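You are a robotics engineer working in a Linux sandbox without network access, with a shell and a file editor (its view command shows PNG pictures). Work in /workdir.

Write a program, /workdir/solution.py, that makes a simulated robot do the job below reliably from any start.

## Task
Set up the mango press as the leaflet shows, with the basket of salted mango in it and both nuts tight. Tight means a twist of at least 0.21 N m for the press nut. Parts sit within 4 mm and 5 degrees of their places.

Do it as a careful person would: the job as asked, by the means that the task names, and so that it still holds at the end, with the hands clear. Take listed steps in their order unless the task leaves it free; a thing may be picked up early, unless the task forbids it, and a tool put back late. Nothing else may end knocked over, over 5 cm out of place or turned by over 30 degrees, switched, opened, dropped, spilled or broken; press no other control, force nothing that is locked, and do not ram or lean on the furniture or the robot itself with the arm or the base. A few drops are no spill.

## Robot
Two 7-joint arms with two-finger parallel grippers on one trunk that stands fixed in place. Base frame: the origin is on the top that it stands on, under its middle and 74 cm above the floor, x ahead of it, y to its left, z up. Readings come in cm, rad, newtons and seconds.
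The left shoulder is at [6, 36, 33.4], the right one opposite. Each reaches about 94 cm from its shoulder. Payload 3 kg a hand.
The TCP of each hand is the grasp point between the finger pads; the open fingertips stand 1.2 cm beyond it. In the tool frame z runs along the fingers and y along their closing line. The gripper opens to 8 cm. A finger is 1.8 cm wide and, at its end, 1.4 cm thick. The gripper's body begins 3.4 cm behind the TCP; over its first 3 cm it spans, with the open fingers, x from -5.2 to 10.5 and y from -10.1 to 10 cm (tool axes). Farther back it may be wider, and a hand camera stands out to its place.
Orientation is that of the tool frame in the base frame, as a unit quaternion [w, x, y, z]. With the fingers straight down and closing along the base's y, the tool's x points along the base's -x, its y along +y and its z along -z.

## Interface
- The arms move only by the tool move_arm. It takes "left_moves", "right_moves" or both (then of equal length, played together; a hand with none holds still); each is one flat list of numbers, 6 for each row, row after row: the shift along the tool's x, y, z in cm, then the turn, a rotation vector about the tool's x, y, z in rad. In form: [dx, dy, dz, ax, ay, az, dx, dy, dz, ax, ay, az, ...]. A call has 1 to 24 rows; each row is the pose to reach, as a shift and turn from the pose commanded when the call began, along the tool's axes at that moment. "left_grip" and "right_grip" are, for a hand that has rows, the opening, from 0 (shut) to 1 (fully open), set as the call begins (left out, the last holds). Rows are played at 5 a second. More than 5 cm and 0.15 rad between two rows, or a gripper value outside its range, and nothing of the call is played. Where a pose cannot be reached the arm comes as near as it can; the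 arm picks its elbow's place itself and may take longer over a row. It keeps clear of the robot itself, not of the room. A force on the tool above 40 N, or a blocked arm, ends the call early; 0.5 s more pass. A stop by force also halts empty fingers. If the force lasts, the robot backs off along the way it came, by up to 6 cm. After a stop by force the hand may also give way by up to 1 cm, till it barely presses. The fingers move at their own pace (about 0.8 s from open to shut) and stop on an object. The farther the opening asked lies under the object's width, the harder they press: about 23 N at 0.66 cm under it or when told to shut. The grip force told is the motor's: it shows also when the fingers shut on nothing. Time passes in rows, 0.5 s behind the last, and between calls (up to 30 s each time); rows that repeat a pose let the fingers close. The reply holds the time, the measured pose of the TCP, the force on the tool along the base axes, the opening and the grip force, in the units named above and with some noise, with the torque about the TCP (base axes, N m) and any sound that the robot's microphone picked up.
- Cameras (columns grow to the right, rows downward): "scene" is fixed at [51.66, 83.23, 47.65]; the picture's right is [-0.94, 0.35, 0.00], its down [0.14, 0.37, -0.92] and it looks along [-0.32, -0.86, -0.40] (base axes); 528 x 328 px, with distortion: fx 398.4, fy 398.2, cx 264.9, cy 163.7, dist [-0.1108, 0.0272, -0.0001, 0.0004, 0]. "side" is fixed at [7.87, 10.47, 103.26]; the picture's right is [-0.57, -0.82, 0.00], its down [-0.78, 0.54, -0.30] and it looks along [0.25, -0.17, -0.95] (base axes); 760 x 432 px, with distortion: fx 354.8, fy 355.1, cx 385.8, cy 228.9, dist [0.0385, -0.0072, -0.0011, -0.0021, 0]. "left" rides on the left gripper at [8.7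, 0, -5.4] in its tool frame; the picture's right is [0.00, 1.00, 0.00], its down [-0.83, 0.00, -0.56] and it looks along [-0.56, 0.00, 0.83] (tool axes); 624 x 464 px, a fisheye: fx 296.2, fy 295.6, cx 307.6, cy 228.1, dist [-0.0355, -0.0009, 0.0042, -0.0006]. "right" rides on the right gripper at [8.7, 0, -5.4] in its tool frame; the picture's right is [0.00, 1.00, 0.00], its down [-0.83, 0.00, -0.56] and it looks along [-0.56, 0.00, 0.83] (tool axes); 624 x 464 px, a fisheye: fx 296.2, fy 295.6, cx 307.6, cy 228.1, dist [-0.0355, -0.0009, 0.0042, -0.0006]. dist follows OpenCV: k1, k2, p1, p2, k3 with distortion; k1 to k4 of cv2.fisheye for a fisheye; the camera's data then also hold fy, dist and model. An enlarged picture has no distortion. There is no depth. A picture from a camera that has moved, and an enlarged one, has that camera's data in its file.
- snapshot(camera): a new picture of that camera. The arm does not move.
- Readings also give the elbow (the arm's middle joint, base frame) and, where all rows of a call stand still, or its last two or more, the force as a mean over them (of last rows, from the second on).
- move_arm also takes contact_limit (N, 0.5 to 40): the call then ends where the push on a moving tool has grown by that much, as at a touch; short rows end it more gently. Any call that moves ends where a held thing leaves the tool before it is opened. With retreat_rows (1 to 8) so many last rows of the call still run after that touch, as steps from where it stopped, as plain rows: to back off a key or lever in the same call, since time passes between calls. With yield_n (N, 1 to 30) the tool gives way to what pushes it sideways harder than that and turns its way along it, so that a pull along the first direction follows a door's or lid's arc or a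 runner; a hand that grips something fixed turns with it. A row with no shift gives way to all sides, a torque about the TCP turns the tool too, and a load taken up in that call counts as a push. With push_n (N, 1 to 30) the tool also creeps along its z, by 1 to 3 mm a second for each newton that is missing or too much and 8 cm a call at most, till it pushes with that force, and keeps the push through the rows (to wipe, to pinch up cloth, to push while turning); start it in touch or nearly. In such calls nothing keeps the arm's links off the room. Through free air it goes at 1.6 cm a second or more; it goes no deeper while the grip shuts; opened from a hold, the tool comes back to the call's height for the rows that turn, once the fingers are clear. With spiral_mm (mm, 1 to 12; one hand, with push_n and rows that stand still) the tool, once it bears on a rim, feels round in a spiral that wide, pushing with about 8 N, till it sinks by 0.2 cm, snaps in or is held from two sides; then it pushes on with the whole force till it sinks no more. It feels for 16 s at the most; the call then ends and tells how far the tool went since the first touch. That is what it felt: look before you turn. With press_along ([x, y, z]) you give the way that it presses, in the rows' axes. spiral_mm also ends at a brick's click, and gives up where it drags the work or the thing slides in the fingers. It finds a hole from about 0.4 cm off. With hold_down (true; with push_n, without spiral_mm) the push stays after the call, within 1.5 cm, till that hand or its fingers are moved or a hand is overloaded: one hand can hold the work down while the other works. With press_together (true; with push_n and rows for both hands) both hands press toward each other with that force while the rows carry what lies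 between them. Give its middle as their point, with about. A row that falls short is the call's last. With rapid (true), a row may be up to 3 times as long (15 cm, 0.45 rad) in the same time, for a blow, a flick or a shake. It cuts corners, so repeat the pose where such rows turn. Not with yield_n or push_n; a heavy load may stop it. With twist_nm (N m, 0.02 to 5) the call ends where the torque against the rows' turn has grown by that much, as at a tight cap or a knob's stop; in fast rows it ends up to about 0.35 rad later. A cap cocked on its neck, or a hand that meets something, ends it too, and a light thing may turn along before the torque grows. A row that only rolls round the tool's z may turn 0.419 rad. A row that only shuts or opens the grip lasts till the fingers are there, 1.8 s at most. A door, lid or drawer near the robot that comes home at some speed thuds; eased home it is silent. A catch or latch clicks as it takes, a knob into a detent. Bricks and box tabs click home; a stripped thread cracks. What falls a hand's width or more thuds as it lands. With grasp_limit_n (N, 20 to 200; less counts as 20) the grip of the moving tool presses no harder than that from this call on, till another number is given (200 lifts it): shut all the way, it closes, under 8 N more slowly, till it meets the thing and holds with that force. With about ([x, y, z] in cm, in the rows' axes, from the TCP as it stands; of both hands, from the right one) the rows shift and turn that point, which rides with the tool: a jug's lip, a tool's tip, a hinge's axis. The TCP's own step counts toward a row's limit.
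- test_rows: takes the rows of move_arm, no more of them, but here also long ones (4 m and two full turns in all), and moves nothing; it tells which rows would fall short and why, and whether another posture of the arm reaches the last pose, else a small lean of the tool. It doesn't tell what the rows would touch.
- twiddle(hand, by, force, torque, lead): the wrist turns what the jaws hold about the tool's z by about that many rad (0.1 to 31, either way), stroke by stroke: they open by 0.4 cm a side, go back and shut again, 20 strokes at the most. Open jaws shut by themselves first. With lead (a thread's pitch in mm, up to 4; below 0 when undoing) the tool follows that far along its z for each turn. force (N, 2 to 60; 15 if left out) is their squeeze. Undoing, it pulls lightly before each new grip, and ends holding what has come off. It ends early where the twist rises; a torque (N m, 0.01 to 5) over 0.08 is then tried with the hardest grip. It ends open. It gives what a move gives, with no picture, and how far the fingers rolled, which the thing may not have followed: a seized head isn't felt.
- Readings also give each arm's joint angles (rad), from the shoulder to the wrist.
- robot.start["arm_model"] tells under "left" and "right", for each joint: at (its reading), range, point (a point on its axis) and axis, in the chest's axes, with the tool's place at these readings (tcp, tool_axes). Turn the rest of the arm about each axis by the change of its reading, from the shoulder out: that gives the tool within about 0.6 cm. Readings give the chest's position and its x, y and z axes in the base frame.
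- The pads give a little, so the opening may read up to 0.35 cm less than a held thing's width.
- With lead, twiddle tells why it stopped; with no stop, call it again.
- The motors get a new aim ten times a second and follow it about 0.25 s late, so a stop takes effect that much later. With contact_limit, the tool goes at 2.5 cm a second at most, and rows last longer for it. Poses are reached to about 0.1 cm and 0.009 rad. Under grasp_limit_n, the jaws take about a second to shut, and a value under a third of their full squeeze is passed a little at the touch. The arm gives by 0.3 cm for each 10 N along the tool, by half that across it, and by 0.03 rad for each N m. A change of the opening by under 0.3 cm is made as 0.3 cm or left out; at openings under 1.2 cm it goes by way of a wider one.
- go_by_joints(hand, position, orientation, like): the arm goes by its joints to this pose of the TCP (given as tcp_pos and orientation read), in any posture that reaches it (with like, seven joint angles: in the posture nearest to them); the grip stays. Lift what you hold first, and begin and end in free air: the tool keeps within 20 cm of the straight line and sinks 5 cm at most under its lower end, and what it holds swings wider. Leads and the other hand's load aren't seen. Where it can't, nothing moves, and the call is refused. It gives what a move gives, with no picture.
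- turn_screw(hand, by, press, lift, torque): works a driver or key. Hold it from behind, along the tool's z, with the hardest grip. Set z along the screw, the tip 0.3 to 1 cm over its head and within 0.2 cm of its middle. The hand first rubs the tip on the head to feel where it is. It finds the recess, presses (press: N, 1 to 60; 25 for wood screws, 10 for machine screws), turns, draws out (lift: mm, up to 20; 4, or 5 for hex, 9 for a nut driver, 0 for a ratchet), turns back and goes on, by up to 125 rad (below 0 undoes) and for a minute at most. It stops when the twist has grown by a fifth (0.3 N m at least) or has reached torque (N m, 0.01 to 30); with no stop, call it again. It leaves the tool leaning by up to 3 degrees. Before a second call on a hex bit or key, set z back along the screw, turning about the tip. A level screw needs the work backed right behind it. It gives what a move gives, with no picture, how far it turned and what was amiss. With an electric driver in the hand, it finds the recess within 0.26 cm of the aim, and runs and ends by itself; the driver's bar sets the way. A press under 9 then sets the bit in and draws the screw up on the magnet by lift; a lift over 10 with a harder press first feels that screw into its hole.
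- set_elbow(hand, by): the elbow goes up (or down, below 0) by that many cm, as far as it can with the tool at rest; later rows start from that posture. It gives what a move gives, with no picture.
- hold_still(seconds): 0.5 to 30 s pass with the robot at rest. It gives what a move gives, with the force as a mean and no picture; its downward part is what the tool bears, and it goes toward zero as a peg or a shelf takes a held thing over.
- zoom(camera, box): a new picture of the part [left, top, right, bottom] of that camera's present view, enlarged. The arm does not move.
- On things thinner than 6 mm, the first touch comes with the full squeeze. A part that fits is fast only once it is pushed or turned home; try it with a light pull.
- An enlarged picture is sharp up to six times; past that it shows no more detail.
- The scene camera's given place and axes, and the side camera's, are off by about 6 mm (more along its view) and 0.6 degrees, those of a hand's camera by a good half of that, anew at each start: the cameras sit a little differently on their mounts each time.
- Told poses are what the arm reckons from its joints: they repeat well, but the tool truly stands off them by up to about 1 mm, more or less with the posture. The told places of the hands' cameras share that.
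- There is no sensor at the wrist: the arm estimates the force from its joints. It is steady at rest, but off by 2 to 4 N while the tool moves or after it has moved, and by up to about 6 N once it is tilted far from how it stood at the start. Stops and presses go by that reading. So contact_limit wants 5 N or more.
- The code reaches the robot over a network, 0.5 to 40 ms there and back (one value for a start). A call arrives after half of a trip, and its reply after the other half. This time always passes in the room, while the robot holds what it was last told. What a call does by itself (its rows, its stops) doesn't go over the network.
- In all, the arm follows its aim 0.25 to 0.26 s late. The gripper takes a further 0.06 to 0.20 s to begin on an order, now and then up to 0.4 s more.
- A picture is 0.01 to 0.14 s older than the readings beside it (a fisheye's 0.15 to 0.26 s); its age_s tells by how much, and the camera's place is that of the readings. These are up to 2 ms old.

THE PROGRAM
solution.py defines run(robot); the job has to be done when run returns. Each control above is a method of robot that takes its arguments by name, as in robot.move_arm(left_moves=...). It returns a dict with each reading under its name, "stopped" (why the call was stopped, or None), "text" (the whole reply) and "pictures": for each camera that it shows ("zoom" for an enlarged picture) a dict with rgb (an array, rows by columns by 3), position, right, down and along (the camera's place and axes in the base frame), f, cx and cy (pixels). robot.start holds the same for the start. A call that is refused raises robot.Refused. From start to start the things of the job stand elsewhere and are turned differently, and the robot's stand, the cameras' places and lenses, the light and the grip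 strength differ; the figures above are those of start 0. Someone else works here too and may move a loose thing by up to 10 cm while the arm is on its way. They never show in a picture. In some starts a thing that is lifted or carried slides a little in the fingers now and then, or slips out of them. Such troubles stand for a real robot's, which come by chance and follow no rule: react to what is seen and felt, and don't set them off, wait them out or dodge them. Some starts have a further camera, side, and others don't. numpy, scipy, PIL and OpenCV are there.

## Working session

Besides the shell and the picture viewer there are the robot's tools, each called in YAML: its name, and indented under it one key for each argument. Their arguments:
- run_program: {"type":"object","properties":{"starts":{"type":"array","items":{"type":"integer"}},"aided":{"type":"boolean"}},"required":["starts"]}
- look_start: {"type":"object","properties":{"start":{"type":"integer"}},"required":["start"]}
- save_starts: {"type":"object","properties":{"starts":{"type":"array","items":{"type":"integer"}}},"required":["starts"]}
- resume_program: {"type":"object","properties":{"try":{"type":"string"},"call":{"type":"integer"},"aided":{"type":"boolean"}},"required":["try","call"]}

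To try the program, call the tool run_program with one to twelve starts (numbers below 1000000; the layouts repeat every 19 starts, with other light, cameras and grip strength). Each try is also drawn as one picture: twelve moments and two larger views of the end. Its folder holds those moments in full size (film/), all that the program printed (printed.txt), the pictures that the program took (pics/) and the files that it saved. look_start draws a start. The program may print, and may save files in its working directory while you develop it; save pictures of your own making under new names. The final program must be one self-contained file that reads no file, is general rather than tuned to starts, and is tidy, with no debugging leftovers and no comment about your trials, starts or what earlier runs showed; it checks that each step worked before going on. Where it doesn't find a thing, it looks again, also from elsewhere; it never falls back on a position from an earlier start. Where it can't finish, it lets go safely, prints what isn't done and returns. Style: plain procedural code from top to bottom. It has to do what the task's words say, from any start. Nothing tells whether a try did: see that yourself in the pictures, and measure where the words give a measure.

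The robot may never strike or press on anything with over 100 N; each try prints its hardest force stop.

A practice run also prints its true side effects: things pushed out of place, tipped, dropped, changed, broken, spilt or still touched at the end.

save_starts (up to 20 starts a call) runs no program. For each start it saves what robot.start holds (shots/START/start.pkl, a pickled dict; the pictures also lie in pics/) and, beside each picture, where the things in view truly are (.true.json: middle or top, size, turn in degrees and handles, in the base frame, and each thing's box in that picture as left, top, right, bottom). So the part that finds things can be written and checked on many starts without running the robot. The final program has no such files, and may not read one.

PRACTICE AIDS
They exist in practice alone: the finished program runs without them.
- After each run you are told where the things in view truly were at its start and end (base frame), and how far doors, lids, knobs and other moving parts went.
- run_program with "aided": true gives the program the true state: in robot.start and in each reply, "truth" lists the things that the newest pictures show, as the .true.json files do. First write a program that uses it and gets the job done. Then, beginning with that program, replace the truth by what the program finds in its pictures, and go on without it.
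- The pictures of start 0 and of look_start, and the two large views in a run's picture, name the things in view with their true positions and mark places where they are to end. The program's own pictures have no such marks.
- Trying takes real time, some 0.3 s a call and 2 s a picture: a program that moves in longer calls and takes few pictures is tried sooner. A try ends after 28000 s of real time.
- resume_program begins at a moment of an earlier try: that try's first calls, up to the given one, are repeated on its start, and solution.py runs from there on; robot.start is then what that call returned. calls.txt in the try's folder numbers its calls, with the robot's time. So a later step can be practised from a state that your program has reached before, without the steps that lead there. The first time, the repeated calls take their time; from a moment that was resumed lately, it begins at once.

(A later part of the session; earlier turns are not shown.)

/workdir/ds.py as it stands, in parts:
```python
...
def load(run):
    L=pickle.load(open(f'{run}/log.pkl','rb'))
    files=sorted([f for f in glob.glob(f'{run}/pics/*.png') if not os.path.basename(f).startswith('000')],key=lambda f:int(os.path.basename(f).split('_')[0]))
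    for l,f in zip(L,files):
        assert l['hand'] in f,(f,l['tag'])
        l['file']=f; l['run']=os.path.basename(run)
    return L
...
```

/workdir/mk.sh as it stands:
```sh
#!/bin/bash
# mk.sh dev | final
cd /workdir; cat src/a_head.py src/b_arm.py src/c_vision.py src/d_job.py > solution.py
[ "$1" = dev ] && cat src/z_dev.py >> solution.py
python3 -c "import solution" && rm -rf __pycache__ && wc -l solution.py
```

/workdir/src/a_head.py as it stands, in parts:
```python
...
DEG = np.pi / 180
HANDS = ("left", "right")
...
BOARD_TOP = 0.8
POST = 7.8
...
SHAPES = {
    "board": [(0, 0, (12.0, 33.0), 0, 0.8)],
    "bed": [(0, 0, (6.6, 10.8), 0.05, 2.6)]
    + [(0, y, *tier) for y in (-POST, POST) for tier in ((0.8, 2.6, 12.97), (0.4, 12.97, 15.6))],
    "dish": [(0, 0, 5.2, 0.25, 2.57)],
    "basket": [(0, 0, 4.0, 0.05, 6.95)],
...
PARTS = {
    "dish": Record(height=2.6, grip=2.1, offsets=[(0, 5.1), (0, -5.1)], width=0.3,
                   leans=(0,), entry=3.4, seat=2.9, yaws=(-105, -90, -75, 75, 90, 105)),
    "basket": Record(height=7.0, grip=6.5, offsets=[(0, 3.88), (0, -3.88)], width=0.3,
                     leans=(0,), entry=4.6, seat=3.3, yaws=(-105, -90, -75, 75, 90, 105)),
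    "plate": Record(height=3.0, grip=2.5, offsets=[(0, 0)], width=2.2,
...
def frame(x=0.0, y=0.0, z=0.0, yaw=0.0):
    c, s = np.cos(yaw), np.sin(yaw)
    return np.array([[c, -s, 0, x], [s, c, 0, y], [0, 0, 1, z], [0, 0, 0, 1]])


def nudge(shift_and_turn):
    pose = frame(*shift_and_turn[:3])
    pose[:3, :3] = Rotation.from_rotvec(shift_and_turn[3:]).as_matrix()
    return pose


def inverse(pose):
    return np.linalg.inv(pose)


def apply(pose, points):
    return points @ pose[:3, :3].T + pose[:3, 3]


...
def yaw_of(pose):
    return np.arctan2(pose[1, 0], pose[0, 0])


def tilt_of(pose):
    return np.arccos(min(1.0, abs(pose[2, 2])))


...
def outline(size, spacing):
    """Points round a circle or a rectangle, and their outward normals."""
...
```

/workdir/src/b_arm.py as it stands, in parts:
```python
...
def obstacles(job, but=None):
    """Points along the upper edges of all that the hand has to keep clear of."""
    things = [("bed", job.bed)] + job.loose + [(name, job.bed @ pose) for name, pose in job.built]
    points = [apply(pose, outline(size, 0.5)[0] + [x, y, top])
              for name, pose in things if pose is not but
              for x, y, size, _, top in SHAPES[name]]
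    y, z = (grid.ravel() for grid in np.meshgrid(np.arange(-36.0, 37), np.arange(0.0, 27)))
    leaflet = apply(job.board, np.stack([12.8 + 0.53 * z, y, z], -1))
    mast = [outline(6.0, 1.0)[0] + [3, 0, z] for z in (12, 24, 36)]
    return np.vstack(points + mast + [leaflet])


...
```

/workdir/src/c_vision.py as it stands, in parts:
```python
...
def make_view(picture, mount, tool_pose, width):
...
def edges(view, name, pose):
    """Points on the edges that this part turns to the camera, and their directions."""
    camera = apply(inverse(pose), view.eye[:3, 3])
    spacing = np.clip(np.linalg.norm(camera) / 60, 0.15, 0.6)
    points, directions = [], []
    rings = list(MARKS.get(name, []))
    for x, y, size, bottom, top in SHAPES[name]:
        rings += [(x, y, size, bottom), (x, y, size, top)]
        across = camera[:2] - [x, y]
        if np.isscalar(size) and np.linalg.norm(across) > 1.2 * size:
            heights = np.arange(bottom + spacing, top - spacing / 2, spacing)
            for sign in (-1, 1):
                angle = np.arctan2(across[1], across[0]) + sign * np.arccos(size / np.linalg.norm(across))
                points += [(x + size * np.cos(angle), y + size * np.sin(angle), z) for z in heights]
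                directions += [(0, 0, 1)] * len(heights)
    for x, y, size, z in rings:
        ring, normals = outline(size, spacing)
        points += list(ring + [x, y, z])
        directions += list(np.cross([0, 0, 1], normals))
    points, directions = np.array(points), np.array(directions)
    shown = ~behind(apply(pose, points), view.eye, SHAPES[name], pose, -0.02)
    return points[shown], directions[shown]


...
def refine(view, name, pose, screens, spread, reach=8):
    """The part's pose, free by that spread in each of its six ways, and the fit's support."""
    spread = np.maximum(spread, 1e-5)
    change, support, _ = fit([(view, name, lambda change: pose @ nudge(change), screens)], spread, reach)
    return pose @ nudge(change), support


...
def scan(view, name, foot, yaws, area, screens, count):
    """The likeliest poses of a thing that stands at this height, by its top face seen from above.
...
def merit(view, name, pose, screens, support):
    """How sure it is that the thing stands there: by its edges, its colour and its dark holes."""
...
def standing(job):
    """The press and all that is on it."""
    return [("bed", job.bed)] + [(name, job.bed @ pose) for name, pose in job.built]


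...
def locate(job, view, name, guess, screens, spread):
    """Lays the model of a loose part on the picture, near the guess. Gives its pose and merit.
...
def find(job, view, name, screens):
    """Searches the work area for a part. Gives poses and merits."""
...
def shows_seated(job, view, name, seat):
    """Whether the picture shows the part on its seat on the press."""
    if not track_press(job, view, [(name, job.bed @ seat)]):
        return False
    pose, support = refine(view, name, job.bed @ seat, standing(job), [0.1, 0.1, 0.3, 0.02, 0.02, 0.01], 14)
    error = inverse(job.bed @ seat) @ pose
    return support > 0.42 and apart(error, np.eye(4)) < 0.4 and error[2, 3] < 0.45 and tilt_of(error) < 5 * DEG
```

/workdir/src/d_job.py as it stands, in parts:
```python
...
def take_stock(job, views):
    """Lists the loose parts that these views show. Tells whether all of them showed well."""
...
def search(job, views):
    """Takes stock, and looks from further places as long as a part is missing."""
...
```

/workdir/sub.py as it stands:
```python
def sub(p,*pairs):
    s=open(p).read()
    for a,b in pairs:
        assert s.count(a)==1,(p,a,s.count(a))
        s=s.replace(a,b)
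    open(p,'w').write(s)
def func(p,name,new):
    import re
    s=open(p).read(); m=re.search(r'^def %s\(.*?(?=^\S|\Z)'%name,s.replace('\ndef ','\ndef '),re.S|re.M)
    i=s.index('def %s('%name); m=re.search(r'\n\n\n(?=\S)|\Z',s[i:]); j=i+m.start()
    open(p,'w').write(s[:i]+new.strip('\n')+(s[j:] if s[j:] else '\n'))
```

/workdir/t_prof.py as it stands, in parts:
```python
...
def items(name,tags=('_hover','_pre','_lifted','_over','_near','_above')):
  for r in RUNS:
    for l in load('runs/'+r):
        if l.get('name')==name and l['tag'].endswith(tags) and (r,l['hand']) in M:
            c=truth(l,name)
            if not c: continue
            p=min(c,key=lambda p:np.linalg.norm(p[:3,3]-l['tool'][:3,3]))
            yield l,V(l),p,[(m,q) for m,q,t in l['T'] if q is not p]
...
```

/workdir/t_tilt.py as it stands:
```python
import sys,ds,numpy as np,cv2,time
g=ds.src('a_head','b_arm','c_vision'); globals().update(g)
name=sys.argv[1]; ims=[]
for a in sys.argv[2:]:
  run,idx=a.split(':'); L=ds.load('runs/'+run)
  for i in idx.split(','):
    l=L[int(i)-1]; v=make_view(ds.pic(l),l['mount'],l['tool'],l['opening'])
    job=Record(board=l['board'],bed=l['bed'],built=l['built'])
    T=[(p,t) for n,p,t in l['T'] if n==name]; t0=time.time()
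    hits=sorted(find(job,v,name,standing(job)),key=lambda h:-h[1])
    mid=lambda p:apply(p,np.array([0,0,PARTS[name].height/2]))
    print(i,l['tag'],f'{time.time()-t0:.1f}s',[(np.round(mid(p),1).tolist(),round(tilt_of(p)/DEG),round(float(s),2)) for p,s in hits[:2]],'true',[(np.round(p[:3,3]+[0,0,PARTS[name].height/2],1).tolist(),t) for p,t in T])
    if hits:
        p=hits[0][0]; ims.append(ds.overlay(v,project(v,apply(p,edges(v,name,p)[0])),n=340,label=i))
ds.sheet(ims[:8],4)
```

```bash
cd /workdir && python3 - <<'E'
from sub import *
sub('src/b_arm.py',('''"""Points along the upper edges of all that the hand has to keep clear of."""''','''"""Points on all that the hand has to keep clear of."""'''),
("""[x, y, top])
              for name, pose in things if pose is not but
              for x, y, size, _, top in SHAPES[name]]""","""[x, y, z])
              for name, pose in things if pose is not but
              for x, y, size, bottom, top in SHAPES[name] for z in np.arange(top, bottom, -3)]"""))
E
cat > t_reg.py <<'E'
import sys,ds,numpy as np,cv2,time,glob,collections
g=ds.src('a_head','b_arm','c_vision','d_job'); globals().update(g)
mode=sys.argv[1]; runs=[r for pat in sys.argv[2:] for r in sorted(glob.glob('runs/'+pat))]
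V=lambda l,m=None:make_view(ds.pic(l),l['mount'] if m is None else m,l['tool'],l['opening'])
def err(n,p,T):
    mid=apply(p,np.array([0,0,PARTS[n].height/2]))
    return min([(round(float(np.linalg.norm(mid-q[:3,3]-[0,0,PARTS[n].height/2])),2),t) for k,q,t in T if k==n],default=(99,0))
R=collections.defaultdict(list)
for r in runs:
    L=ds.load(r); last=L[-1]
    M={h:[l['mount'] for l in L if l['hand']==h][-1] for h in HANDS}
    for i,l in enumerate(L):
        job=Record(board=last['board'],bed=l['bed'] if i>8 else last['bed'],built=l['built'],loose=[])
        if mode=='stock' and l['tag'] in('survey','<listcomp>') and l['hand']=='left':
            ok=take_stock(job,[V(e,M[e['hand']]) for e in L[i:i+2]]); T=l['T']+L[i+1]['T']
            bad=[(n,np.round(p[:3,3],1).tolist(),round(tilt_of(p)/DEG),err(n,p,T)) for n,p in job.loose if err(n,p,T)[0]>0.5 or abs(tilt_of(p)/DEG-err(n,p,T)[1])>3]
            if bad or not ok: print(r[5:],i+1,ok,len(job.loose)+len(job.built),bad)
        if mode=='aim' and l['tag']=='aim_grasp':
            n=['dish','basket','plate','block','bar','nut','nut'][len(l['built'])]; v=V(l)
            place=[p for k,p in l['loose'] if k==n][0]; scr=standing(job)+[t for t in l['loose'] if t[1] is not place]
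            hits=[locate(job,v,n,place,scr,0.25)]+find(job,v,n,scr)
            for k,(p,s) in enumerate(hits):
                e,t=err(n,p,l['T']); good=e<0.45 and abs(tilt_of(p)/DEG-t)<3
                if k==0 or not good: R[n,good].append(round(float(s),2))
                if not good and s>0.3: print(r[5:],i+1,n,k,np.round(p[:3,3],1),round(tilt_of(p)/DEG),round(s,2),e,t)
        if mode=='seat' and l['tag'] in('sits_well','check_seat'):
            steps=[("dish",0),("basket",0),("plate",0),("block",0),("bar",0),("nut",POST),("nut",-POST)]; k=len(l['built']); v=V(l)
            S=lambda k:frame(0,steps[k][1],PARTS[steps[k][0]].seat-BOARD_TOP,90*DEG)
            R[steps[k][0],'there'].append(int(shows_seated(job,v,steps[k][0],S(k))))
            if k<6:
                job.built=job.built+[(steps[k][0],S(k))]; job.bed=l['bed']
                R[steps[k+1][0],'absent'].append(int(shows_seated(job,v,steps[k+1][0],S(k+1))))
for k,a in sorted(R.items()): print(k,len(a),sorted(a)[:4],sorted(a)[-4:])
E
(time python3 t_reg.py stock '020*' '021*' '019*') > o1.txt 2>&1 & (time python3 t_reg.py aim '020*' '021*'; python3 t_reg.py seat '020*' '021*') > o2.txt 2>&1; wait; cat o1.txt o2.txt
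```

```text
021_start31 1 False 7 []
021_start32 1 False 6 []
021_start33 20 False 6 []
021_start33 23 False 6 []
021_start33 27 False 6 []
021_start33 31 False 6 []
Traceback (most recent call last):
  File "/workdir/t_reg.py", line 11, in <module>
    M={h:[l['mount'] for l in L if l['hand']==h][-1] for h in HANDS}
          ~^^^^^^^^^
KeyError: 'mount'

real	5m32.561s
user	4m55.310s
sys	0m9.071s
020_start20 45 bar 2 [ 23.7 -10.7   0.8] 0 0.44 8.21 0
020_start20 45 bar 4 [ 23.8 -26.4   0.8] 0 0.36 7.46 0
020_start20 46 bar 3 [ 23.8 -11.2   0.8] 0 0.51 7.73 0
020_start20 47 bar 2 [ 24.  -10.9   0.8] 0 0.43 8.15 0
020_start20 47 bar 4 [ 23.5 -18.7   2.5] 9 0.54 1.65 0
020_start20 47 bar 5 [ 23.  -26.5   0.8] 0 0.34 7.54 0
020_start20 48 bar 3 [ 23.9 -11.3   0.8] 0 0.5 7.67 0
020_start20 48 bar 5 [ 23.5 -18.2   2.4] 13 0.43 1.7 0
020_start20 53 nut 2 [22.1 -2.   1.4] 13 0.51 0.9 0
020_start4 29 block 2 [27.9 20.   0.8] 0 0.47 0.6 0
020_start4 29 block 5 [28.5 18.4  1.3] 16 0.49 0.83 0
020_start4 36 bar 2 [ 23.8 -10.7   0.8] 0 0.46 8.17 0
020_start4 36 bar 3 [ 23.8 -18.7   2.3] 10 0.46 1.51 0
020_start4 36 bar 5 [ 23.9 -26.4   0.8] 0 0.32 7.47 0
020_start4 37 bar 3 [ 23.9 -11.2   0.8] 0 0.53 7.7 0
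021_start24 9 dish 1 [38.3 23.2  1.7] 14 0.34 0.88 0
021_start24 33 bar 2 [ 28.4 -19.9   0.8] 0 0.42 8.13 0
021_start24 33 bar 3 [ 19.3 -32.8   0.5] 4 0.4 7.67 0
021_start24 34 bar 2 [ 28.1 -20.3   0.8] 0 0.51 7.68 0
021_start24 34 bar 5 [ 23.9 -26.2   1.7] 10 0.5 0.99 0
021_start24 36 bar 2 [ 28.4 -19.8   0.8] 0 0.41 8.22 0
021_start24 36 bar 3 [ 19.4 -32.8   0.5] 4 0.4 7.64 0
021_start24 37 bar 2 [ 28.2 -20.2   0.8] 0 0.5 7.78 0
021_start24 39 bar 2 [ 28.4 -19.7   0.8] 0 0.39 8.2 0
021_start24 39 bar 3 [ 19.4 -32.7   0.5] 4 0.4 7.6 0
021_start24 40 bar 2 [ 28.2 -20.1   0.8] 0 0.5 7.72 0
021_start24 40 bar 5 [ 24.  -26.    1.8] 11 0.48 1.1 0
021_start24 42 bar 2 [ 28.4 -19.7   0.8] 0 0.4 8.14 0
021_start24 42 bar 3 [ 19.4 -32.7   0.5] 4 0.4 7.64 0
021_start24 43 bar 2 [ 28.1 -20.1   0.8] 0 0.49 7.71 0
021_start24 43 bar 5 [ 24.  -26.1   1.7] 10 0.5 1.01 0
021_start24 45 bar 2 [ 28.3 -19.8   0.8] 0 0.39 8.11 0
021_start24 45 bar 3 [ 19.4 -32.7   0.5] 4 0.41 7.62 0
021_start24 46 bar 2 [ 28.1 -20.1   0.8] 0 0.49 7.72 0
021_start28 33 bar 4 [ 23.9 -28.4   2.4] 7 0.5 1.67 0
021_start28 33 bar 5 [ 23.9 -36.9   0.8] 0 0.4 8.03 0
021_start28 33 bar 6 [ 23.9 -21.3   0.8] 0 0.3 7.59 0
021_start28 34 bar 2 [ 23.9 -21.3   0.8] 0 0.4 7.65 0
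021_start28 39 nut 2 [ 43.5 -35.5   1.2] 10 0.79 0.46 0
021_start31 30 block 4 [25.1 38.3  0.5] 13 0.3 10.96 0
021_start31 41 bar 3 [ 16.5 -20.2   0. ] 0 0.57 7.88 0
021_start32 34 bar 2 [ 18.8 -10.7   0.8] 0 0.43 8.17 0
021_start32 34 bar 5 [ 18.8 -26.4   0.8] 0 0.31 7.48 0
021_start32 35 bar 3 [ 18.8 -11.2   0.8] 0 0.53 7.73 0
021_start34 35 bar 2 [ 18.7 -15.8   0.8] 0 0.42 8.12 0
021_start34 35 bar 3 [ 18.7 -23.8   2.4] 12 0.35 1.56 0
021_start34 36 bar 3 [ 18.8 -16.3   0.8] 0 0.49 7.64 0
021_start34 38 bar 2 [ 18.8 -15.8   0.8] 0 0.41 8.17 0
021_start34 38 bar 4 [ 18.7 -23.9   2.5] 10 0.33 1.65 0
021_start34 38 bar 5 [ 18.7 -31.5   0.8] 0 0.44 7.53 0
021_start34 39 bar 3 [ 18.8 -16.3   0.8] 0 0.49 7.7 0
021_start34 40 bar 2 [ 18.6 -15.8   0.8] 0 0.41 8.1 0
021_start34 40 bar 4 [ 18.6 -31.4   0.8] 0 0.45 7.51 0
021_start34 41 bar 3 [ 18.7 -16.2   0.8] 0 0.49 7.67 0
021_start34 42 bar 2 [ 18.7 -15.8   0.8] 0 0.4 8.1 0
021_start34 42 bar 3 [ 18.6 -31.5   0.8] 0 0.44 7.59 0
021_start34 43 bar 3 [ 18.7 -16.3   0.8] 0 0.49 7.65 0
021_start34 45 bar 2 [ 18.7 -15.7   0.8] 0 0.41 8.09 0
021_start34 45 bar 3 [ 18.7 -23.6   2.4] 9 0.46 1.61 0
021_start34 45 bar 6 [ 18.7 -31.4   0.8] 0 0.45 7.58 0
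021_start34 46 bar 3 [ 18.8 -16.2   0.8] 0 0.5 7.64 0
021_start34 48 bar 2 [ 18.8 -15.7   0.8] 0 0.41 8.07 0
021_start34 48 bar 5 [ 18.9 -31.3   0.8] 0 0.44 7.54 0
021_start34 49 bar 1 [ 18.9 -16.2   0.8] 0 0.5 7.59 0
021_start34 51 bar 2 [ 18.9 -15.7   0.8] 0 0.4 8.15 0
021_start34 51 bar 4 [ 18.9 -23.8   2.5] 10 0.32 1.65 0
021_start34 51 bar 6 [ 19.  -31.3   0.8] 0 0.33 7.45 0
021_start34 52 bar 3 [ 18.9 -16.2   0.8] 0 0.5 7.68 0
021_start35 35 bar 2 [ 23.7 -10.8   0.8] 0 0.42 8.08 0
021_start35 36 bar 2 [ 23.7 -11.3   0.8] 0 0.48 7.64 0
('bar', False) 190 [0.04, 0.05, 0.05, 0.06] [0.53, 0.53, 0.54, 0.57]
('bar', np.True_) 38 [0.55, 0.68, 0.69, 0.7] [0.78, 0.78, 0.79, 0.79]
('basket', False) 134 [0.01, 0.02, 0.02, 0.03] [0.21, 0.21, 0.22, 0.27]
('basket', np.True_) 26 [0.48, 0.48, 0.51, 0.52] [0.6, 0.6, 0.63, 0.64]
('block', False) 158 [0.0, 0.03, 0.03, 0.05] [0.28, 0.3, 0.47, 0.49]
('block', np.True_) 29 [0.47, 0.47, 0.51, 0.51] [0.68, 0.69, 0.75, 0.75]
('dish', False) 111 [0.06, 0.07, 0.08, 0.08] [0.25, 0.27, 0.29, 0.34]
('dish', np.True_) 21 [0.39, 0.43, 0.47, 0.49] [0.62, 0.63, 0.64, 0.69]
('nut', False) 70 [0.0, 0.0, 0.0, 0.0] [0.08, 0.08, 0.51, 0.79]
('nut', np.True_) 33 [0.54, 0.55, 0.55, 0.57] [0.79, 0.79, 0.8, 0.81]
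('plate', False) 96 [0.01, 0.01, 0.01, 0.01] [0.13, 0.13, 0.14, 0.15]
('plate', np.True_) 23 [0.58, 0.58, 0.6, 0.6] [0.68, 0.7, 0.71, 0.76]

real	7m22.482s
user	8m38.154s
sys	0m4.809s
('bar', 'absent') 9 [0, 0, 0, 0] [0, 0, 0, 0]
('bar', 'there') 7 [1, 1, 1, 1] [1, 1, 1, 1]
('basket', 'absent') 10 [0, 0, 0, 0] [0, 0, 0, 0]
('basket', 'there') 9 [1, 1, 1, 1] [1, 1, 1, 1]
('block', 'absent') 9 [0, 0, 0, 0] [0, 0, 0, 0]
('block', 'there') 9 [1, 1, 1, 1] [1, 1, 1, 1]
('dish', 'there') 10 [1, 1, 1, 1] [1, 1, 1, 1]
('nut', 'absent') 21 [0, 0, 0, 0] [0, 0, 0, 0]
('nut', 'there') 28 [1, 1, 1, 1] [1, 1, 1, 1]
('plate', 'absent') 9 [0, 0, 0, 0] [0, 0, 0, 0]
('plate', 'there') 9 [1, 1, 1, 1] [1, 1, 1, 1]
```

```bash
cd /workdir && python3 - <<'E'
from sub import *
p='src/c_vision.py'
func(p,'leaning','''
def tipped(view, name, pose, way):
    """A level part tipped up on its edge, with its top still where this view shows it."""
    _, _, size, _, top = SHAPES[name][0]
    guess = pose @ nudge(13 * DEG * np.array([0, 0, 0, np.cos(way), np.sin(way), 0]))
    guess[2, 3] += pose[2, 3] - apply(guess, outline(size, 0.5)[0])[:, 2].min()
    old, new = (apply(each, np.array([0, 0, top])) - view.eye[:3, 3] for each in (pose, guess))
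    return frame(*(old * new[2] / old[2] - new)) @ guess
''')
func(p,'locate','''
def locate(job, view, name, guess, screens, spread):
    """Lays the model of a loose part on the picture, near the guess. Gives its pose and merit.

    Where the guess leans, as a fallen part may on its neighbour, the tilt is fitted too.
    """
    size = SHAPES[name][0][2]
    x, y, _ = np.abs(apply(inverse(job.board), guess[:3, 3]))
    ground = BOARD_TOP if x < 12.5 and y < 33.5 else 0
    turn = 0 if np.isscalar(size) else spread / 12
    reach = round(np.clip(2.5 * spread * view.lens["f"] / np.linalg.norm(view.eye[:3, 3] - guess[:3, 3]), 5, 18))
    if tilt_of(guess) < 2 * DEG:
        level = frame(*guess[:2, 3], ground, yaw_of(guess))
        pose, support = refine(view, name, level, screens, [spread, spread, 0.03, 0, 0, turn], reach)
        return pose, merit(view, name, pose, screens, support)
    pose, spreads = guess, np.array([spread, spread, 0.2, 0.07, 0.07, turn])
    for scale in (1, 0.4):
        pose, support = refine(view, name, pose, screens, scale * spreads, reach)
    rests = abs(apply(pose, outline(size, 0.5)[0])[:, 2].min() - ground) < 0.6
    return pose, rests * (merit(view, name, pose, screens, support) - 0.08)
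''')
func(p,'find','''
def find(job, view, name, screens):
    """Searches the work area for a part. Gives poses and merits, the best first."""
    def judged(guess):
        pose, sure = locate(job, view, name, guess, screens, 0.35)
        ray = view.eye[:3, 3] - pose[:3, 3]
        return pose, sure * min(1, ray[2] / np.linalg.norm(ray) / 0.7) ** 2

    x, y = job.board[:2, 3]
    yaws = np.arange(0, 180, 4) * DEG if name == "bar" else [0]
    guesses = scan(view, name, BOARD_TOP, yaws, (x - 25, x + 19, y - 46, y + 46), screens, 6)
    found = sorted((judged(guess) for guess, _ in guesses), key=lambda hit: -hit[1])
    if found and found[0][1] < 0.5 and name != "nut":
        found += [judged(tipped(view, name, pose, way * DEG))
                  for pose, sure in found[:2] if sure > 0.12 for way in range(0, 360, 45)]
    return sorted(found, key=lambda hit: -hit[1])
''')
E
cat >> src/z_dev.py <<'E'

import os
if os.path.exists('/workdir/chaos.py'): exec(open('/workdir/chaos.py').read())
E
./mk.sh dev; python3 t_tilt.py basket 021_start33:19,21,22,25 | cut -c1-150; python3 t_reg.py aim '020*' '021_start2*' | grep -v " bar [1-9] .* 0 0\.[0-9]* [78]\." 
```

```text
1145 solution.py
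19 aim_grasp 0.9s [([35.4, -13.8, 5.0], 11, 0.55), ([35.4, -13.7, 5.0], 11, 0.55)] true [([35.3, -13.9, 5.0], 11)]
21 survey 1.1s [([35.4, -13.8, 5.1], 11, 0.47), ([35.4, -13.6, 4.9], 11, 0.46)] true [([35.3, -13.9, 5.0], 11)]
22 aim_grasp 0.8s [([35.4, -13.8, 5.0], 11, 0.55), ([35.4, -13.8, 5.0], 11, 0.54)] true [([35.3, -13.9, 5.0], 11)]
25 search 1.1s [([35.4, -13.7, 5.0], 11, 0.55), ([35.4, -13.7, 5.0], 11, 0.55)] true [([35.3, -13.9, 5.0], 11)]
020_start20 9 dish 2 [38.4 22.3  1.5] 6 0.33 0.77 0
020_start20 9 dish 3 [38.3 22.2  1.5] 6 0.32 0.85 0
020_start4 29 block 1 [28.5 18.4  1.3] 16 0.49 0.83 0
020_start4 29 block 2 [28.  20.1  1.2] 10 0.49 0.5 0
020_start4 29 block 4 [27.9 20.   0.8] 0 0.47 0.6 0
020_start4 29 block 5 [27.4 18.3  1.3] 15 0.47 0.68 0
020_start4 29 block 6 [28.2 20.1  1.2] 11 0.45 0.49 0
020_start4 29 block 7 [28.  20.1  1.1] 10 0.45 0.42 0
020_start4 29 block 8 [27.8 18.6  1.4] 10 0.41 0.7 0
020_start4 29 block 9 [28.3 20.1  1.2] 12 0.4 0.49 0
020_start4 29 block 10 [27.5 18.7  1.3] 9 0.37 0.63 0
021_start24 9 dish 2 [38.3 23.2  1.7] 14 0.35 0.87 0
021_start24 9 dish 3 [37.9 21.9  2. ] 8 0.35 1.41 0
021_start24 9 dish 4 [37.9 21.9  2. ] 8 0.34 1.39 0
021_start24 9 dish 5 [37.9 21.9  2. ] 8 0.34 1.4 0
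021_start24 9 dish 6 [38.3 23.2  1.7] 14 0.34 0.89 0
021_start24 9 dish 7 [37.9 21.9  2. ] 8 0.34 1.37 0
021_start24 9 dish 8 [37.8 22.   1.9] 7 0.34 1.31 0
021_start24 9 dish 9 [37.8 22.   1.9] 7 0.34 1.3 0
021_start24 9 dish 11 [38.2 22.   1.8] 9 0.3 1.11 0
('bar', False) 90 [0.05, 0.06, 0.06, 0.06] [0.5, 0.51, 0.51, 0.53]
('bar', np.True_) 18 [0.69, 0.7, 0.7, 0.71] [0.78, 0.78, 0.79, 0.79]
('basket', False) 40 [0.02, 0.03, 0.03, 0.03] [0.13, 0.15, 0.15, 0.17]
('basket', np.True_) 8 [0.51, 0.52, 0.52, 0.54] [0.55, 0.55, 0.57, 0.58]
('block', False) 72 [-0.08, 0.05, 0.06, 0.06] [0.47, 0.47, 0.49, 0.49]
('block', np.True_) 10 [0.51, 0.51, 0.55, 0.57] [0.6, 0.61, 0.61, 0.62]
('dish', False) 71 [0.0, 0.0, 0.0, 0.0] [0.34, 0.34, 0.35, 0.35]
('dish', np.True_) 8 [0.47, 0.49, 0.5, 0.55] [0.61, 0.61, 0.62, 0.69]
('nut', False) 44 [0.0, 0.0, 0.0, 0.01] [0.06, 0.07, 0.08, 0.14]
('nut', np.True_) 19 [0.54, 0.57, 0.57, 0.57] [0.78, 0.79, 0.8, 0.81]
('plate', False) 56 [0.01, 0.01, 0.01, 0.01] [0.12, 0.12, 0.12, 0.13]
('plate', np.True_) 13 [0.58, 0.58, 0.61, 0.61] [0.66, 0.68, 0.7, 0.71]
```

run_program:
  starts: [33,34,36,37,38,39,40,41]
  aided: true

```text
start 33: the program ran to its end; ended at 977 s after 389 calls; force stops 0; side effects: none; picture: runs/026_start33/film.png
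truly, at the start (base frame, cm): brine dish middle [38.2, 22.8, 2.1], turned -90.0 degrees; mango basket middle [37.4, -14.4, 4.3], turned -169.0 degrees; pressing plate middle [21.8, 23.0, 2.3], turned 33.0 degrees; pressure block middle [21.2, 13.2, 3.5], turned -67.0 degrees; press bar middle [23.8, -18.9, 1.6], turned -90.0 degrees; press nut middle [30.0, -13.2, 1.5], turned -90.0 degrees; press nut middle [36.2, -24.8, 1.5], turned 3.0 degrees; mango press leaflet middle [60.2, 10.0, 13.3], turned -89.0 degrees
truly, at the end (base frame, cm): brine dish middle [32.9, 3.3, 4.2], turned -124.0 degrees; mango basket middle [33.0, 3.3, 6.8], turned -169.0 degrees; pressing plate middle [33.0, 3.3, 10.0], turned 28.0 degrees; pressure block middle [33.0, 3.2, 12.0], turned -131.0 degrees; press bar middle [32.9, 3.2, 14.6], turned -90.0 degrees; press nut middle [32.9, -4.6, 16.1], turned -92.0 degrees; press nut middle [33.0, 11.0, 16.1], turned -1.0 degrees; mango press leaflet middle [60.2, 10.0, 13.3], turned -89.0 degrees
Trying the nut again: while lifting the nut: stopped in row 5 (left hand): the held thing left the tool.
The mango press is set up, and both nuts are tight.

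start 34: the program ran to its end; ended at 758 s after 364 calls; force stops 0; side effects: none; picture: runs/026_start34/film.png
truly, at the start (base frame, cm): brine dish middle [33.2, 17.8, 2.1], turned -90.0 degrees; mango basket middle [33.8, -21.2, 4.3], turned -90.0 degrees; pressing plate middle [21.0, 16.8, 2.3], turned -90.0 degrees; pressure block middle [20.0, 24.3, 3.5], turned -76.0 degrees; press bar middle [18.8, -23.9, 1.6], turned -90.0 degrees; press nut middle [18.0, 1.6, 1.5], turned 104.0 degrees; press nut middle [24.5, -32.1, 1.5], turned 87.0 degrees; mango press leaflet middle [55.2, 6.1, 13.3], turned -89.0 degrees; press bed middle [28.0, -1.7, 8.6], turned -90.0 degrees; press work board middle [28.0, -1.7, 0.4], turned -90.0 degrees
truly, at the end (base frame, cm): brine dish middle [27.9, -1.6, 4.2], turned -122.0 degrees; mango basket middle [28.1, -1.6, 6.8], turned -58.0 degrees; pressing plate middle [28.0, -1.6, 10.0], turned -65.0 degrees; pressure block middle [28.0, -1.7, 12.0], turned -60.0 degrees; press bar middle [28.0, -1.6, 14.6], turned -90.0 degrees; press nut middle [18.0, 1.6, 1.5], turned 104.0 degrees; press nut middle [28.0, 6.2, 16.1], turned 29.0 degrees; mango press leaflet middle [55.2, 6.1, 13.3], turned -89.0 degrees
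Trying the block again: while bringing the block to the press: stopped in row 3 (right hand): the held thing left the tool.
Trying the block again: the block has been moved.
Trying the nut again: neither hand can get at the nut.
Trying the nut again: neither hand can get at the nut.
Trying the nut again: neither hand can get at the nut.
Trying the nut again: neither hand can get at the nut.
Trying the nut again: neither hand can get at the nut.
Trying the nut again: neither hand can get at the nut.
Trying the nut again: neither hand can get at the nut.
Trying the nut again: neither hand can get at the nut.
Trying the nut again: neither hand can get at the nut.
Trying the nut again: neither hand can get at the nut.
Trying the nut again: neither hand can get at the nut.
Stopped: neither hand can get at the nut. Not done: nut.

start 36: the program ran to its end; ended at 1030 s after 429 calls; force stops 0; side effects: none; picture: runs/026_start36/film.png
truly, at the start (base frame, cm): brine dish middle [33.2, 12.8, 2.1], turned -90.0 degrees; mango basket middle [33.8, -26.2, 4.3], turned -90.0 degrees; pressing plate middle [17.0, 18.1, 2.3], turned -179.0 degrees; pressure block middle [32.9, 23.5, 3.5], turned 46.0 degrees; press bar middle [18.8, -28.9, 1.6], turned -90.0 degrees; press nut middle [23.7, -26.8, 1.5], turned -123.0 degrees; press nut middle [23.4, -32.7, 1.5], turned -110.0 degrees; mango press leaflet middle [54.1, -8.0, 13.3], turned -91.0 degrees; press bed middle [28.0, -6.7, 8.6], turned -90.0 degrees; press work board middle [28.0, -6.7, 0.4], turned -90.0 degrees
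truly, at the end (base frame, cm): brine dish middle [27.9, -6.5, 4.2], turned -104.0 degrees; mango basket middle [27.9, -6.4, 6.8], turned -62.0 degrees; pressing plate middle [27.9, -6.4, 10.0], turned -154.0 degrees; pressure block middle [27.9, -6.5, 12.0], turned 41.0 degrees; press bar middle [27.9, -6.5, 14.6], turned -91.0 degrees; press nut middle [28.0, 1.3, 16.1], turned -137.0 degrees; press nut middle [27.9, -14.3, 16.1], turned -171.0 degrees; mango press leaflet middle [54.1, -8.0, 13.3], turned -91.0 degrees
The mango press is set up, and both nuts are tight.

start 37: the program ran to its end; ended at 968 s after 379 calls; force stops 0; side effects: none; picture: runs/026_start37/film.png
truly, at the start (base frame, cm): brine dish middle [33.2, 27.8, 2.1], turned -90.0 degrees; mango basket middle [33.7, -9.5, 4.3], turned -111.0 degrees; pressing plate middle [22.2, 24.8, 2.3], turned -76.0 degrees; pressure block middle [31.6, 37.1, 3.5], turned -137.0 degrees; press bar middle [17.3, -17.4, 1.6], turned 109.0 degrees; press nut middle [25.0, -12.5, 1.5], turned -75.0 degrees; press nut middle [31.4, -22.1, 1.5], turned 158.0 degrees; mango press leaflet middle [55.3, 9.6, 13.3], turned -90.0 degrees; press bed middle [28.0, 8.3, 8.6], turned -90.0 degrees; press work board middle [28.0, 8.3, 0.4], turned -90.0 degrees
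truly, at the end (base frame, cm): brine dish middle [27.8, 8.3, 4.2], turned -77.0 degrees; mango basket middle [27.8, 8.2, 6.8], turned -21.0 degrees; pressing plate middle [27.8, 8.2, 10.0], turned -38.0 degrees; pressure block middle [27.9, 8.2, 12.0], turned -143.0 degrees; press bar middle [27.8, 8.1, 14.6], turned 89.0 degrees; press nut middle [27.7, 0.4, 16.1], turned -86.0 degrees; press nut middle [28.0, 16.0, 16.1], turned -148.0 degrees; mango press leaflet middle [55.3, 9.6, 13.3], turned -90.0 degrees
The mango press is set up, and both nuts are tight.

start 38: the program ran to its end; ended at 953 s after 442 calls; force stops 1, the hardest at 40 N; side effects: none; picture: runs/026_start38/film.png
truly, at the start (base frame, cm): brine dish middle [38.2, 22.8, 2.1], turned -90.0 degrees; mango basket middle [38.8, -16.2, 4.3], turned -90.0 degrees; pressing plate middle [26.0, 23.5, 2.3], turned 113.0 degrees; pressure block middle [41.0, 32.1, 3.5], turned -174.0 degrees; press bar middle [23.8, -18.9, 1.6], turned -90.0 degrees; press nut middle [28.8, -26.6, 1.5], turned 44.0 degrees; press nut middle [41.6, -27.4, 1.5], turned -121.0 degrees; mango press leaflet middle [58.2, 4.0, 13.3], turned -86.0 degrees; press bed middle [33.0, 3.3, 8.6], turned -90.0 degrees; press work board middle [33.0, 3.3, 0.4], turned -90.0 degrees
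truly, at the end (base frame, cm): brine dish middle [32.9, 3.0, 4.2], turned -124.0 degrees; mango basket middle [32.9, 3.1, 6.8], turned -90.0 degrees; pressing plate middle [32.9, 3.1, 10.0], turned 121.0 degrees; pressure block middle [32.9, 3.1, 12.0], turned 151.0 degrees; press bar middle [33.0, 3.1, 14.6], turned -90.0 degrees; press nut middle [33.0, 10.9, 16.1], turned 54.0 degrees; press nut middle [32.9, -4.7, 16.1], turned -47.0 degrees; mango press leaflet middle [58.2, 4.0, 13.3], turned -86.0 degrees
Trying the dish again: the dish does not lie in the fingers as it should.
Trying the nut again: while reaching for the nut on its post: stopped in row 12 (right hand): the force on the tool changed by as much as was asked.
The mango press is set up, and both nuts are tight.

start 39: the program ran to its end; ended at 892 s after 434 calls; force stops 0; side effects: none; picture: runs/026_start39/film.png
truly, at the start (base frame, cm): brine dish middle [38.2, 22.8, 2.1], turned -90.0 degrees; mango basket middle [38.8, -16.2, 4.3], turned -90.0 degrees; pressing plate middle [27.1, 23.9, 2.3], turned -175.0 degrees; pressure block middle [26.8, 33.9, 3.5], turned 39.0 degrees; press bar middle [23.8, -18.9, 1.6], turned -90.0 degrees; press nut middle [22.0, -1.2, 1.5], turned 27.0 degrees; press nut middle [31.2, -11.7, 1.5], turned -154.0 degrees; mango press leaflet middle [58.2, 2.5, 13.3], turned -95.0 degrees; press bed middle [33.0, 3.3, 8.6], turned -90.0 degrees
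truly, at the end (base frame, cm): brine dish middle [33.0, 3.3, 4.2], turned -123.0 degrees; mango basket middle [33.0, 3.4, 6.8], turned -94.0 degrees; pressing plate middle [33.0, 3.4, 10.0], turned -165.0 degrees; pressure block middle [33.1, 3.3, 12.0], turned 49.0 degrees; press bar middle [33.0, 3.3, 14.6], turned -90.0 degrees; press nut middle [33.0, -4.5, 16.1], turned 91.0 degrees; press nut middle [33.0, 11.1, 16.1], turned -148.0 degrees; mango press leaflet middle [58.2, 2.5, 13.3], turned -95.0 degrees
Trying the basket again: while lifting the basket: stopped in row 12 (right hand): the held thing left the tool.
Trying the block again: the block has been moved.
Trying the bar again: while lifting the bar: stopped in row 9 (left hand): the held thing left the tool.
Trying the bar again: the bar has been moved.
The mango press is set up, and both nuts are tight.

start 40: the program ran to its end; ended at 916 s after 413 calls; force stops 0; side effects: none; picture: runs/026_start40/film.png
truly, at the start (base frame, cm): brine dish middle [38.2, 17.8, 2.1], turned -90.0 degrees; mango basket middle [38.8, -21.2, 4.3], turned -90.0 degrees; pressing plate middle [23.8, 16.2, 2.3], turned -34.0 degrees; pressure block middle [23.0, 27.1, 3.5], turned -172.0 degrees; press bar middle [23.8, -23.9, 1.6], turned -90.0 degrees; press nut middle [28.6, -21.6, 1.5], turned -103.0 degrees; press nut middle [40.9, -32.0, 1.5], turned -165.0 degrees; mango press leaflet middle [59.6, 3.7, 13.3], turned -95.0 degrees; press bed middle [33.0, -1.7, 8.6], turned -90.0 degrees; press work board middle [33.0, -1.7, 0.4], turned -90.0 degrees
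truly, at the end (base frame, cm): brine dish middle [32.9, -1.7, 4.2], turned -105.0 degrees; mango basket middle [32.9, -1.7, 6.8], turned -62.0 degrees; pressing plate middle [32.9, -1.7, 10.0], turned -9.0 degrees; pressure block middle [32.8, -1.6, 12.0], turned -163.0 degrees; press bar middle [32.8, -1.7, 14.6], turned -90.0 degrees; press nut middle [32.8, -9.4, 16.1], turned -102.0 degrees; press nut middle [32.9, 6.2, 16.1], turned -107.0 degrees; mango press leaflet middle [59.6, 3.7, 13.3], turned -95.0 degrees
The mango press is set up, and both nuts are tight.

start 41: the program ran to its end; ended at 1449 s after 481 calls; force stops 0; side effects: none; picture: runs/026_start41/film.png
truly, at the start (base frame, cm): brine dish middle [38.2, 22.8, 2.1], turned -90.0 degrees; mango basket middle [38.8, -16.2, 4.3], turned -90.0 degrees; pressing plate middle [26.0, 21.8, 2.3], turned -90.0 degrees; pressure block middle [22.2, 13.8, 3.5], turned -158.0 degrees; press bar middle [23.8, -18.9, 1.6], turned -90.0 degrees; press nut middle [22.4, -3.8, 1.5], turned 80.0 degrees; press nut middle [30.5, -25.7, 1.5], turned -90.0 degrees; mango press leaflet middle [56.8, -4.5, 13.3], turned -89.0 degrees; press bed middle [33.0, 3.3, 8.6], turned -90.0 degrees
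truly, at the end (base frame, cm): brine dish middle [32.9, 3.4, 4.2], turned -77.0 degrees; mango basket middle [32.8, 3.4, 6.8], turned -102.0 degrees; pressing plate middle [32.8, 3.4, 10.0], turned -62.0 degrees; pressure block middle [32.8, 3.4, 12.0], turned 137.0 degrees; press bar middle [32.8, 3.3, 14.6], turned -91.0 degrees; press nut middle [32.8, -4.4, 16.1], turned -25.0 degrees; press nut middle [33.0, 11.2, 16.1], turned -108.0 degrees; mango press leaflet middle [56.8, -4.5, 13.3], turned -89.0 degrees
Trying the basket again: the basket has been moved.
Trying the basket again: while lifting the basket: stopped in row 5 (right hand): the held thing left the tool.
Trying the basket again: the basket has been moved.
Trying the bar again: while lifting the bar: stopped in row 13 (left hand): the held thing left the tool.
Trying the bar again: while lifting the bar: stopped in row 13 (left hand): the held thing left the tool.
The mango press is set up, and both nuts are tight.
```

```bash
cd /workdir
cat > rep.sh <<'E'
#!/bin/bash
for d in runs/$1*; do python3 - $d <<'P'
import sys,re
t=open(sys.argv[1]+'/log.txt').read(); out=[]; tw=''; y=[]; g=None
for l in t.split('\n'):
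    if ' grip ' in l and not g: g=l.split()[3]
    if '] twiddle' in l:
        m=re.search(r'\} (\S+) (\d+) (.*?) \[(.*?)\]',l); tw+=f"{float(m[1]):.0f}/{m[2]}"+('R' if 'twist' in m[3] else '' if m[3]=='None' else '?'+m[3][:30])+' '
    if 'seated nut' in l:
        m=re.search(r'yaw (-?\d+)',l); tw+=f"<{m[1] if m else '?'}> "
    if re.search('SOUND|ELBOW|CHAOS',l) or ('  stop' in l and 'changed by as much' not in l): out.append(re.sub(r'; the commanded.*?(?=\[)',' ',l)[:150])
print(sys.argv[1][5:],'grip',g,tw); [print('   ',o) for o in out]
P
done
E
chmod +x rep.sh; ./rep.sh 026; sed -n '4,22p' runs/026_start38/log.txt | cut -c1-230
```

```text
026_start33 grip 36.0 <15> 18/7 18/7 3/4R 4/5R <-1> <-75> 18/7 18/7 4/5R 15/7 6/8R <-92> 
    [329 p40]   stop move_arm stopped in row 5 (left hand): the held thing left the tool [36.2, -24.95, 9.35] [-0.7, -0.6, -0.1]
026_start34 grip 39.9 <87> 18/7 18/7 3/5R 7/7 7/6R <29> 
    [252 p28]   stop move_arm stopped in row 3 (right hand): the held thing left the tool [21.98, 18.1, 22.1] [0.0, 2.0, 0.9]
    [252 p28] SOUND heard: thud
026_start36 grip 44.8 <-123> 18/7 18/7 3/5R 9/10 5/8 3/4R <-137> <-159> 18/7 18/7 3/4R 3/7R <-171> 
026_start37 grip 20.8 <-134> 18/7 18/7 4/5R 8/7R <-147> <-74> 18/7 18/7 7/9 0/2R 8/9 0/2R <-86> 
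026_start38 grip 34.2 <59> 18/7 18/7 2/3R 4/5R <50> <-33> 18/7 14/6?the force on the tool passed i <28> 7/5R 8/8R <-47> 
    [834 p63]   stop move_arm stopped in row 3 (right hand): the held thing left the tool [33.02, -4.46, 21.09] [0.7, 0.1, 1.5]
026_start39 grip 22.1 <-135> 18/7 18/7 6/5R 0/2R <-148> <105> 18/7 18/7 6/8R 0/2R <91> 
    [140 p16]   stop move_arm stopped in row 12 (right hand): the held thing left the tool [35.02, -15.15, 24.88] [-1.5, 2.1, 0.1]
    [140 p16] SOUND heard: thud
    [326 p38]   stop move_arm stopped in row 9 (left hand): the held thing left the tool [23.78, -18.83, 14.65] [1.1, 0.7, -2.3]
    [326 p38] SOUND heard: thud
026_start40 grip 26.0 <-93> 18/7 18/7 7/7R 3/5R <-106> <-89> 18/7 18/7 3/4R 4/4R <-102> 
    [355 p45]   stop move_arm stopped in row 2 (left hand): it sank and bears again, or is held from two sides [32.96, -4.78, 15.08] [-0.6, 0.9, 0.9]
026_start41 grip 19.8 <-95> 18/7 18/7 10/10 9/9R 8/9 10/7 13/6 <-107> <-14> 18/7 18/7 3/4R 13/8 15/8 10/9 7/7R <-25> 
    [156 p18]   stop move_arm stopped in row 5 (right hand): the held thing left the tool [36.73, -13.58, 13.59] [0.7, 1.9, 1.5]
    [330 p39]   stop move_arm stopped in row 13 (left hand): the held thing left the tool [23.77, -18.75, 20.52] [-0.1, 0.3, -0.7]
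    [330 p39] SOUND heard: thud
    [357 p41]   stop move_arm stopped in row 13 (left hand): the held thing left the tool [23.48, -18.85, 20.83] [-0.7, 0.1, -0.9]
    [357 p41] SOUND heard: thud
[49 p8] stock False [('basket', [38.83, -16.24, 0.8]), ('plate', [26.01, 23.48, 0.81]), ('bar', [23.75, -18.94, 0.8]), ('dish', [38.12, 22.79, 0.8]), ('block', [40.88, 32.04, 0.8]), ('nut', [28.78, -26.68, 0.8]), ('nut', [41.65, -
[69 p9] stock True [('basket', [38.83, -16.24, 0.8]), ('plate', [25.94, 23.59, 0.8]), ('bar', [23.75, -18.94, 0.8]), ('dish', [38.12, 22.79, 0.8]), ('block', [40.88, 32.04, 0.8]), ('nut', [28.78, -26.68, 0.8]), ('nut', [41.65, -27
[69 p9] PLAN dish right [33.71, 20.24, 2.9] 120 -> 90 lean 0 cost 4.3 room 1.5
[91 p10]   locate dish [38.29, 22.73, 0.8] 0.56 err [0.09, -0.07, -0.0] tilt 0 yaw -90
[102 p11]   locate dish [38.28, 22.77, 0.79] 0.55 err [0.08, -0.03, -0.01] tilt 0 yaw -90
[108 p11]   grip 34.2 0.22
[115 p12]   held dish [0.08, -5.16, 1.43] [-0.06, -0.01, 0.0] foot 19.48 0.22 open 0.12 err [0.28, -0.07, 2.28] tilt 3 yaw -123
[115 p12] LET GO the dish does not lie in the fingers as it should
[128 p12]   stop move_arm stopped in row 14 (right hand): the force on the tool changed by as much as was asked; the commanded pose now  [33.9, 20.29, 4.22] [0.7, 0.2, 1.3]
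[133 p13]   press [33.02, 3.24, 0.8] -0.0 0.58 err [0.02, -0.06, 0.0] tilt 0 yaw 0
[133 p13]   seated dish [0.04, 0.11, 0.41] 0.4 0.24 err [-5.29, -19.43, 2.51] tilt 0 yaw -94
[136 p14]   press [33.05, 3.25, 0.89] 0.1 0.59 err [0.05, -0.05, 0.09] tilt 0 yaw 0
[136 p14]   seated dish [-0.07, 0.13, -0.47] 0.5 0.17 err [-5.29, -19.52, 1.72] tilt 0 yaw -94
[141 p15]   press [33.01, 3.27, 0.89] 0.0 0.59 err [0.01, -0.03, 0.09] tilt 0 yaw 0
[141 p15]   seated dish [0.13, 0.13, -0.37] 0.8 0.2 err [-5.33, -19.3, 1.82] tilt 0 yaw -94
[141 p15] PLAN dish right [33.86, 20.22, 2.89] 120 -> 90 lean 0 cost 4.5 room 1.4
[148 p16]   locate dish [38.32, 22.67, 0.8] 0.57 err [0.12, -0.03, -0.0] tilt 0 yaw -94
[159 p17]   locate dish [38.3, 22.72, 0.8] 0.58 err [0.1, 0.02, -0.0] tilt 0 yaw -94
[165 p17]   grip 33.9 0.2
```

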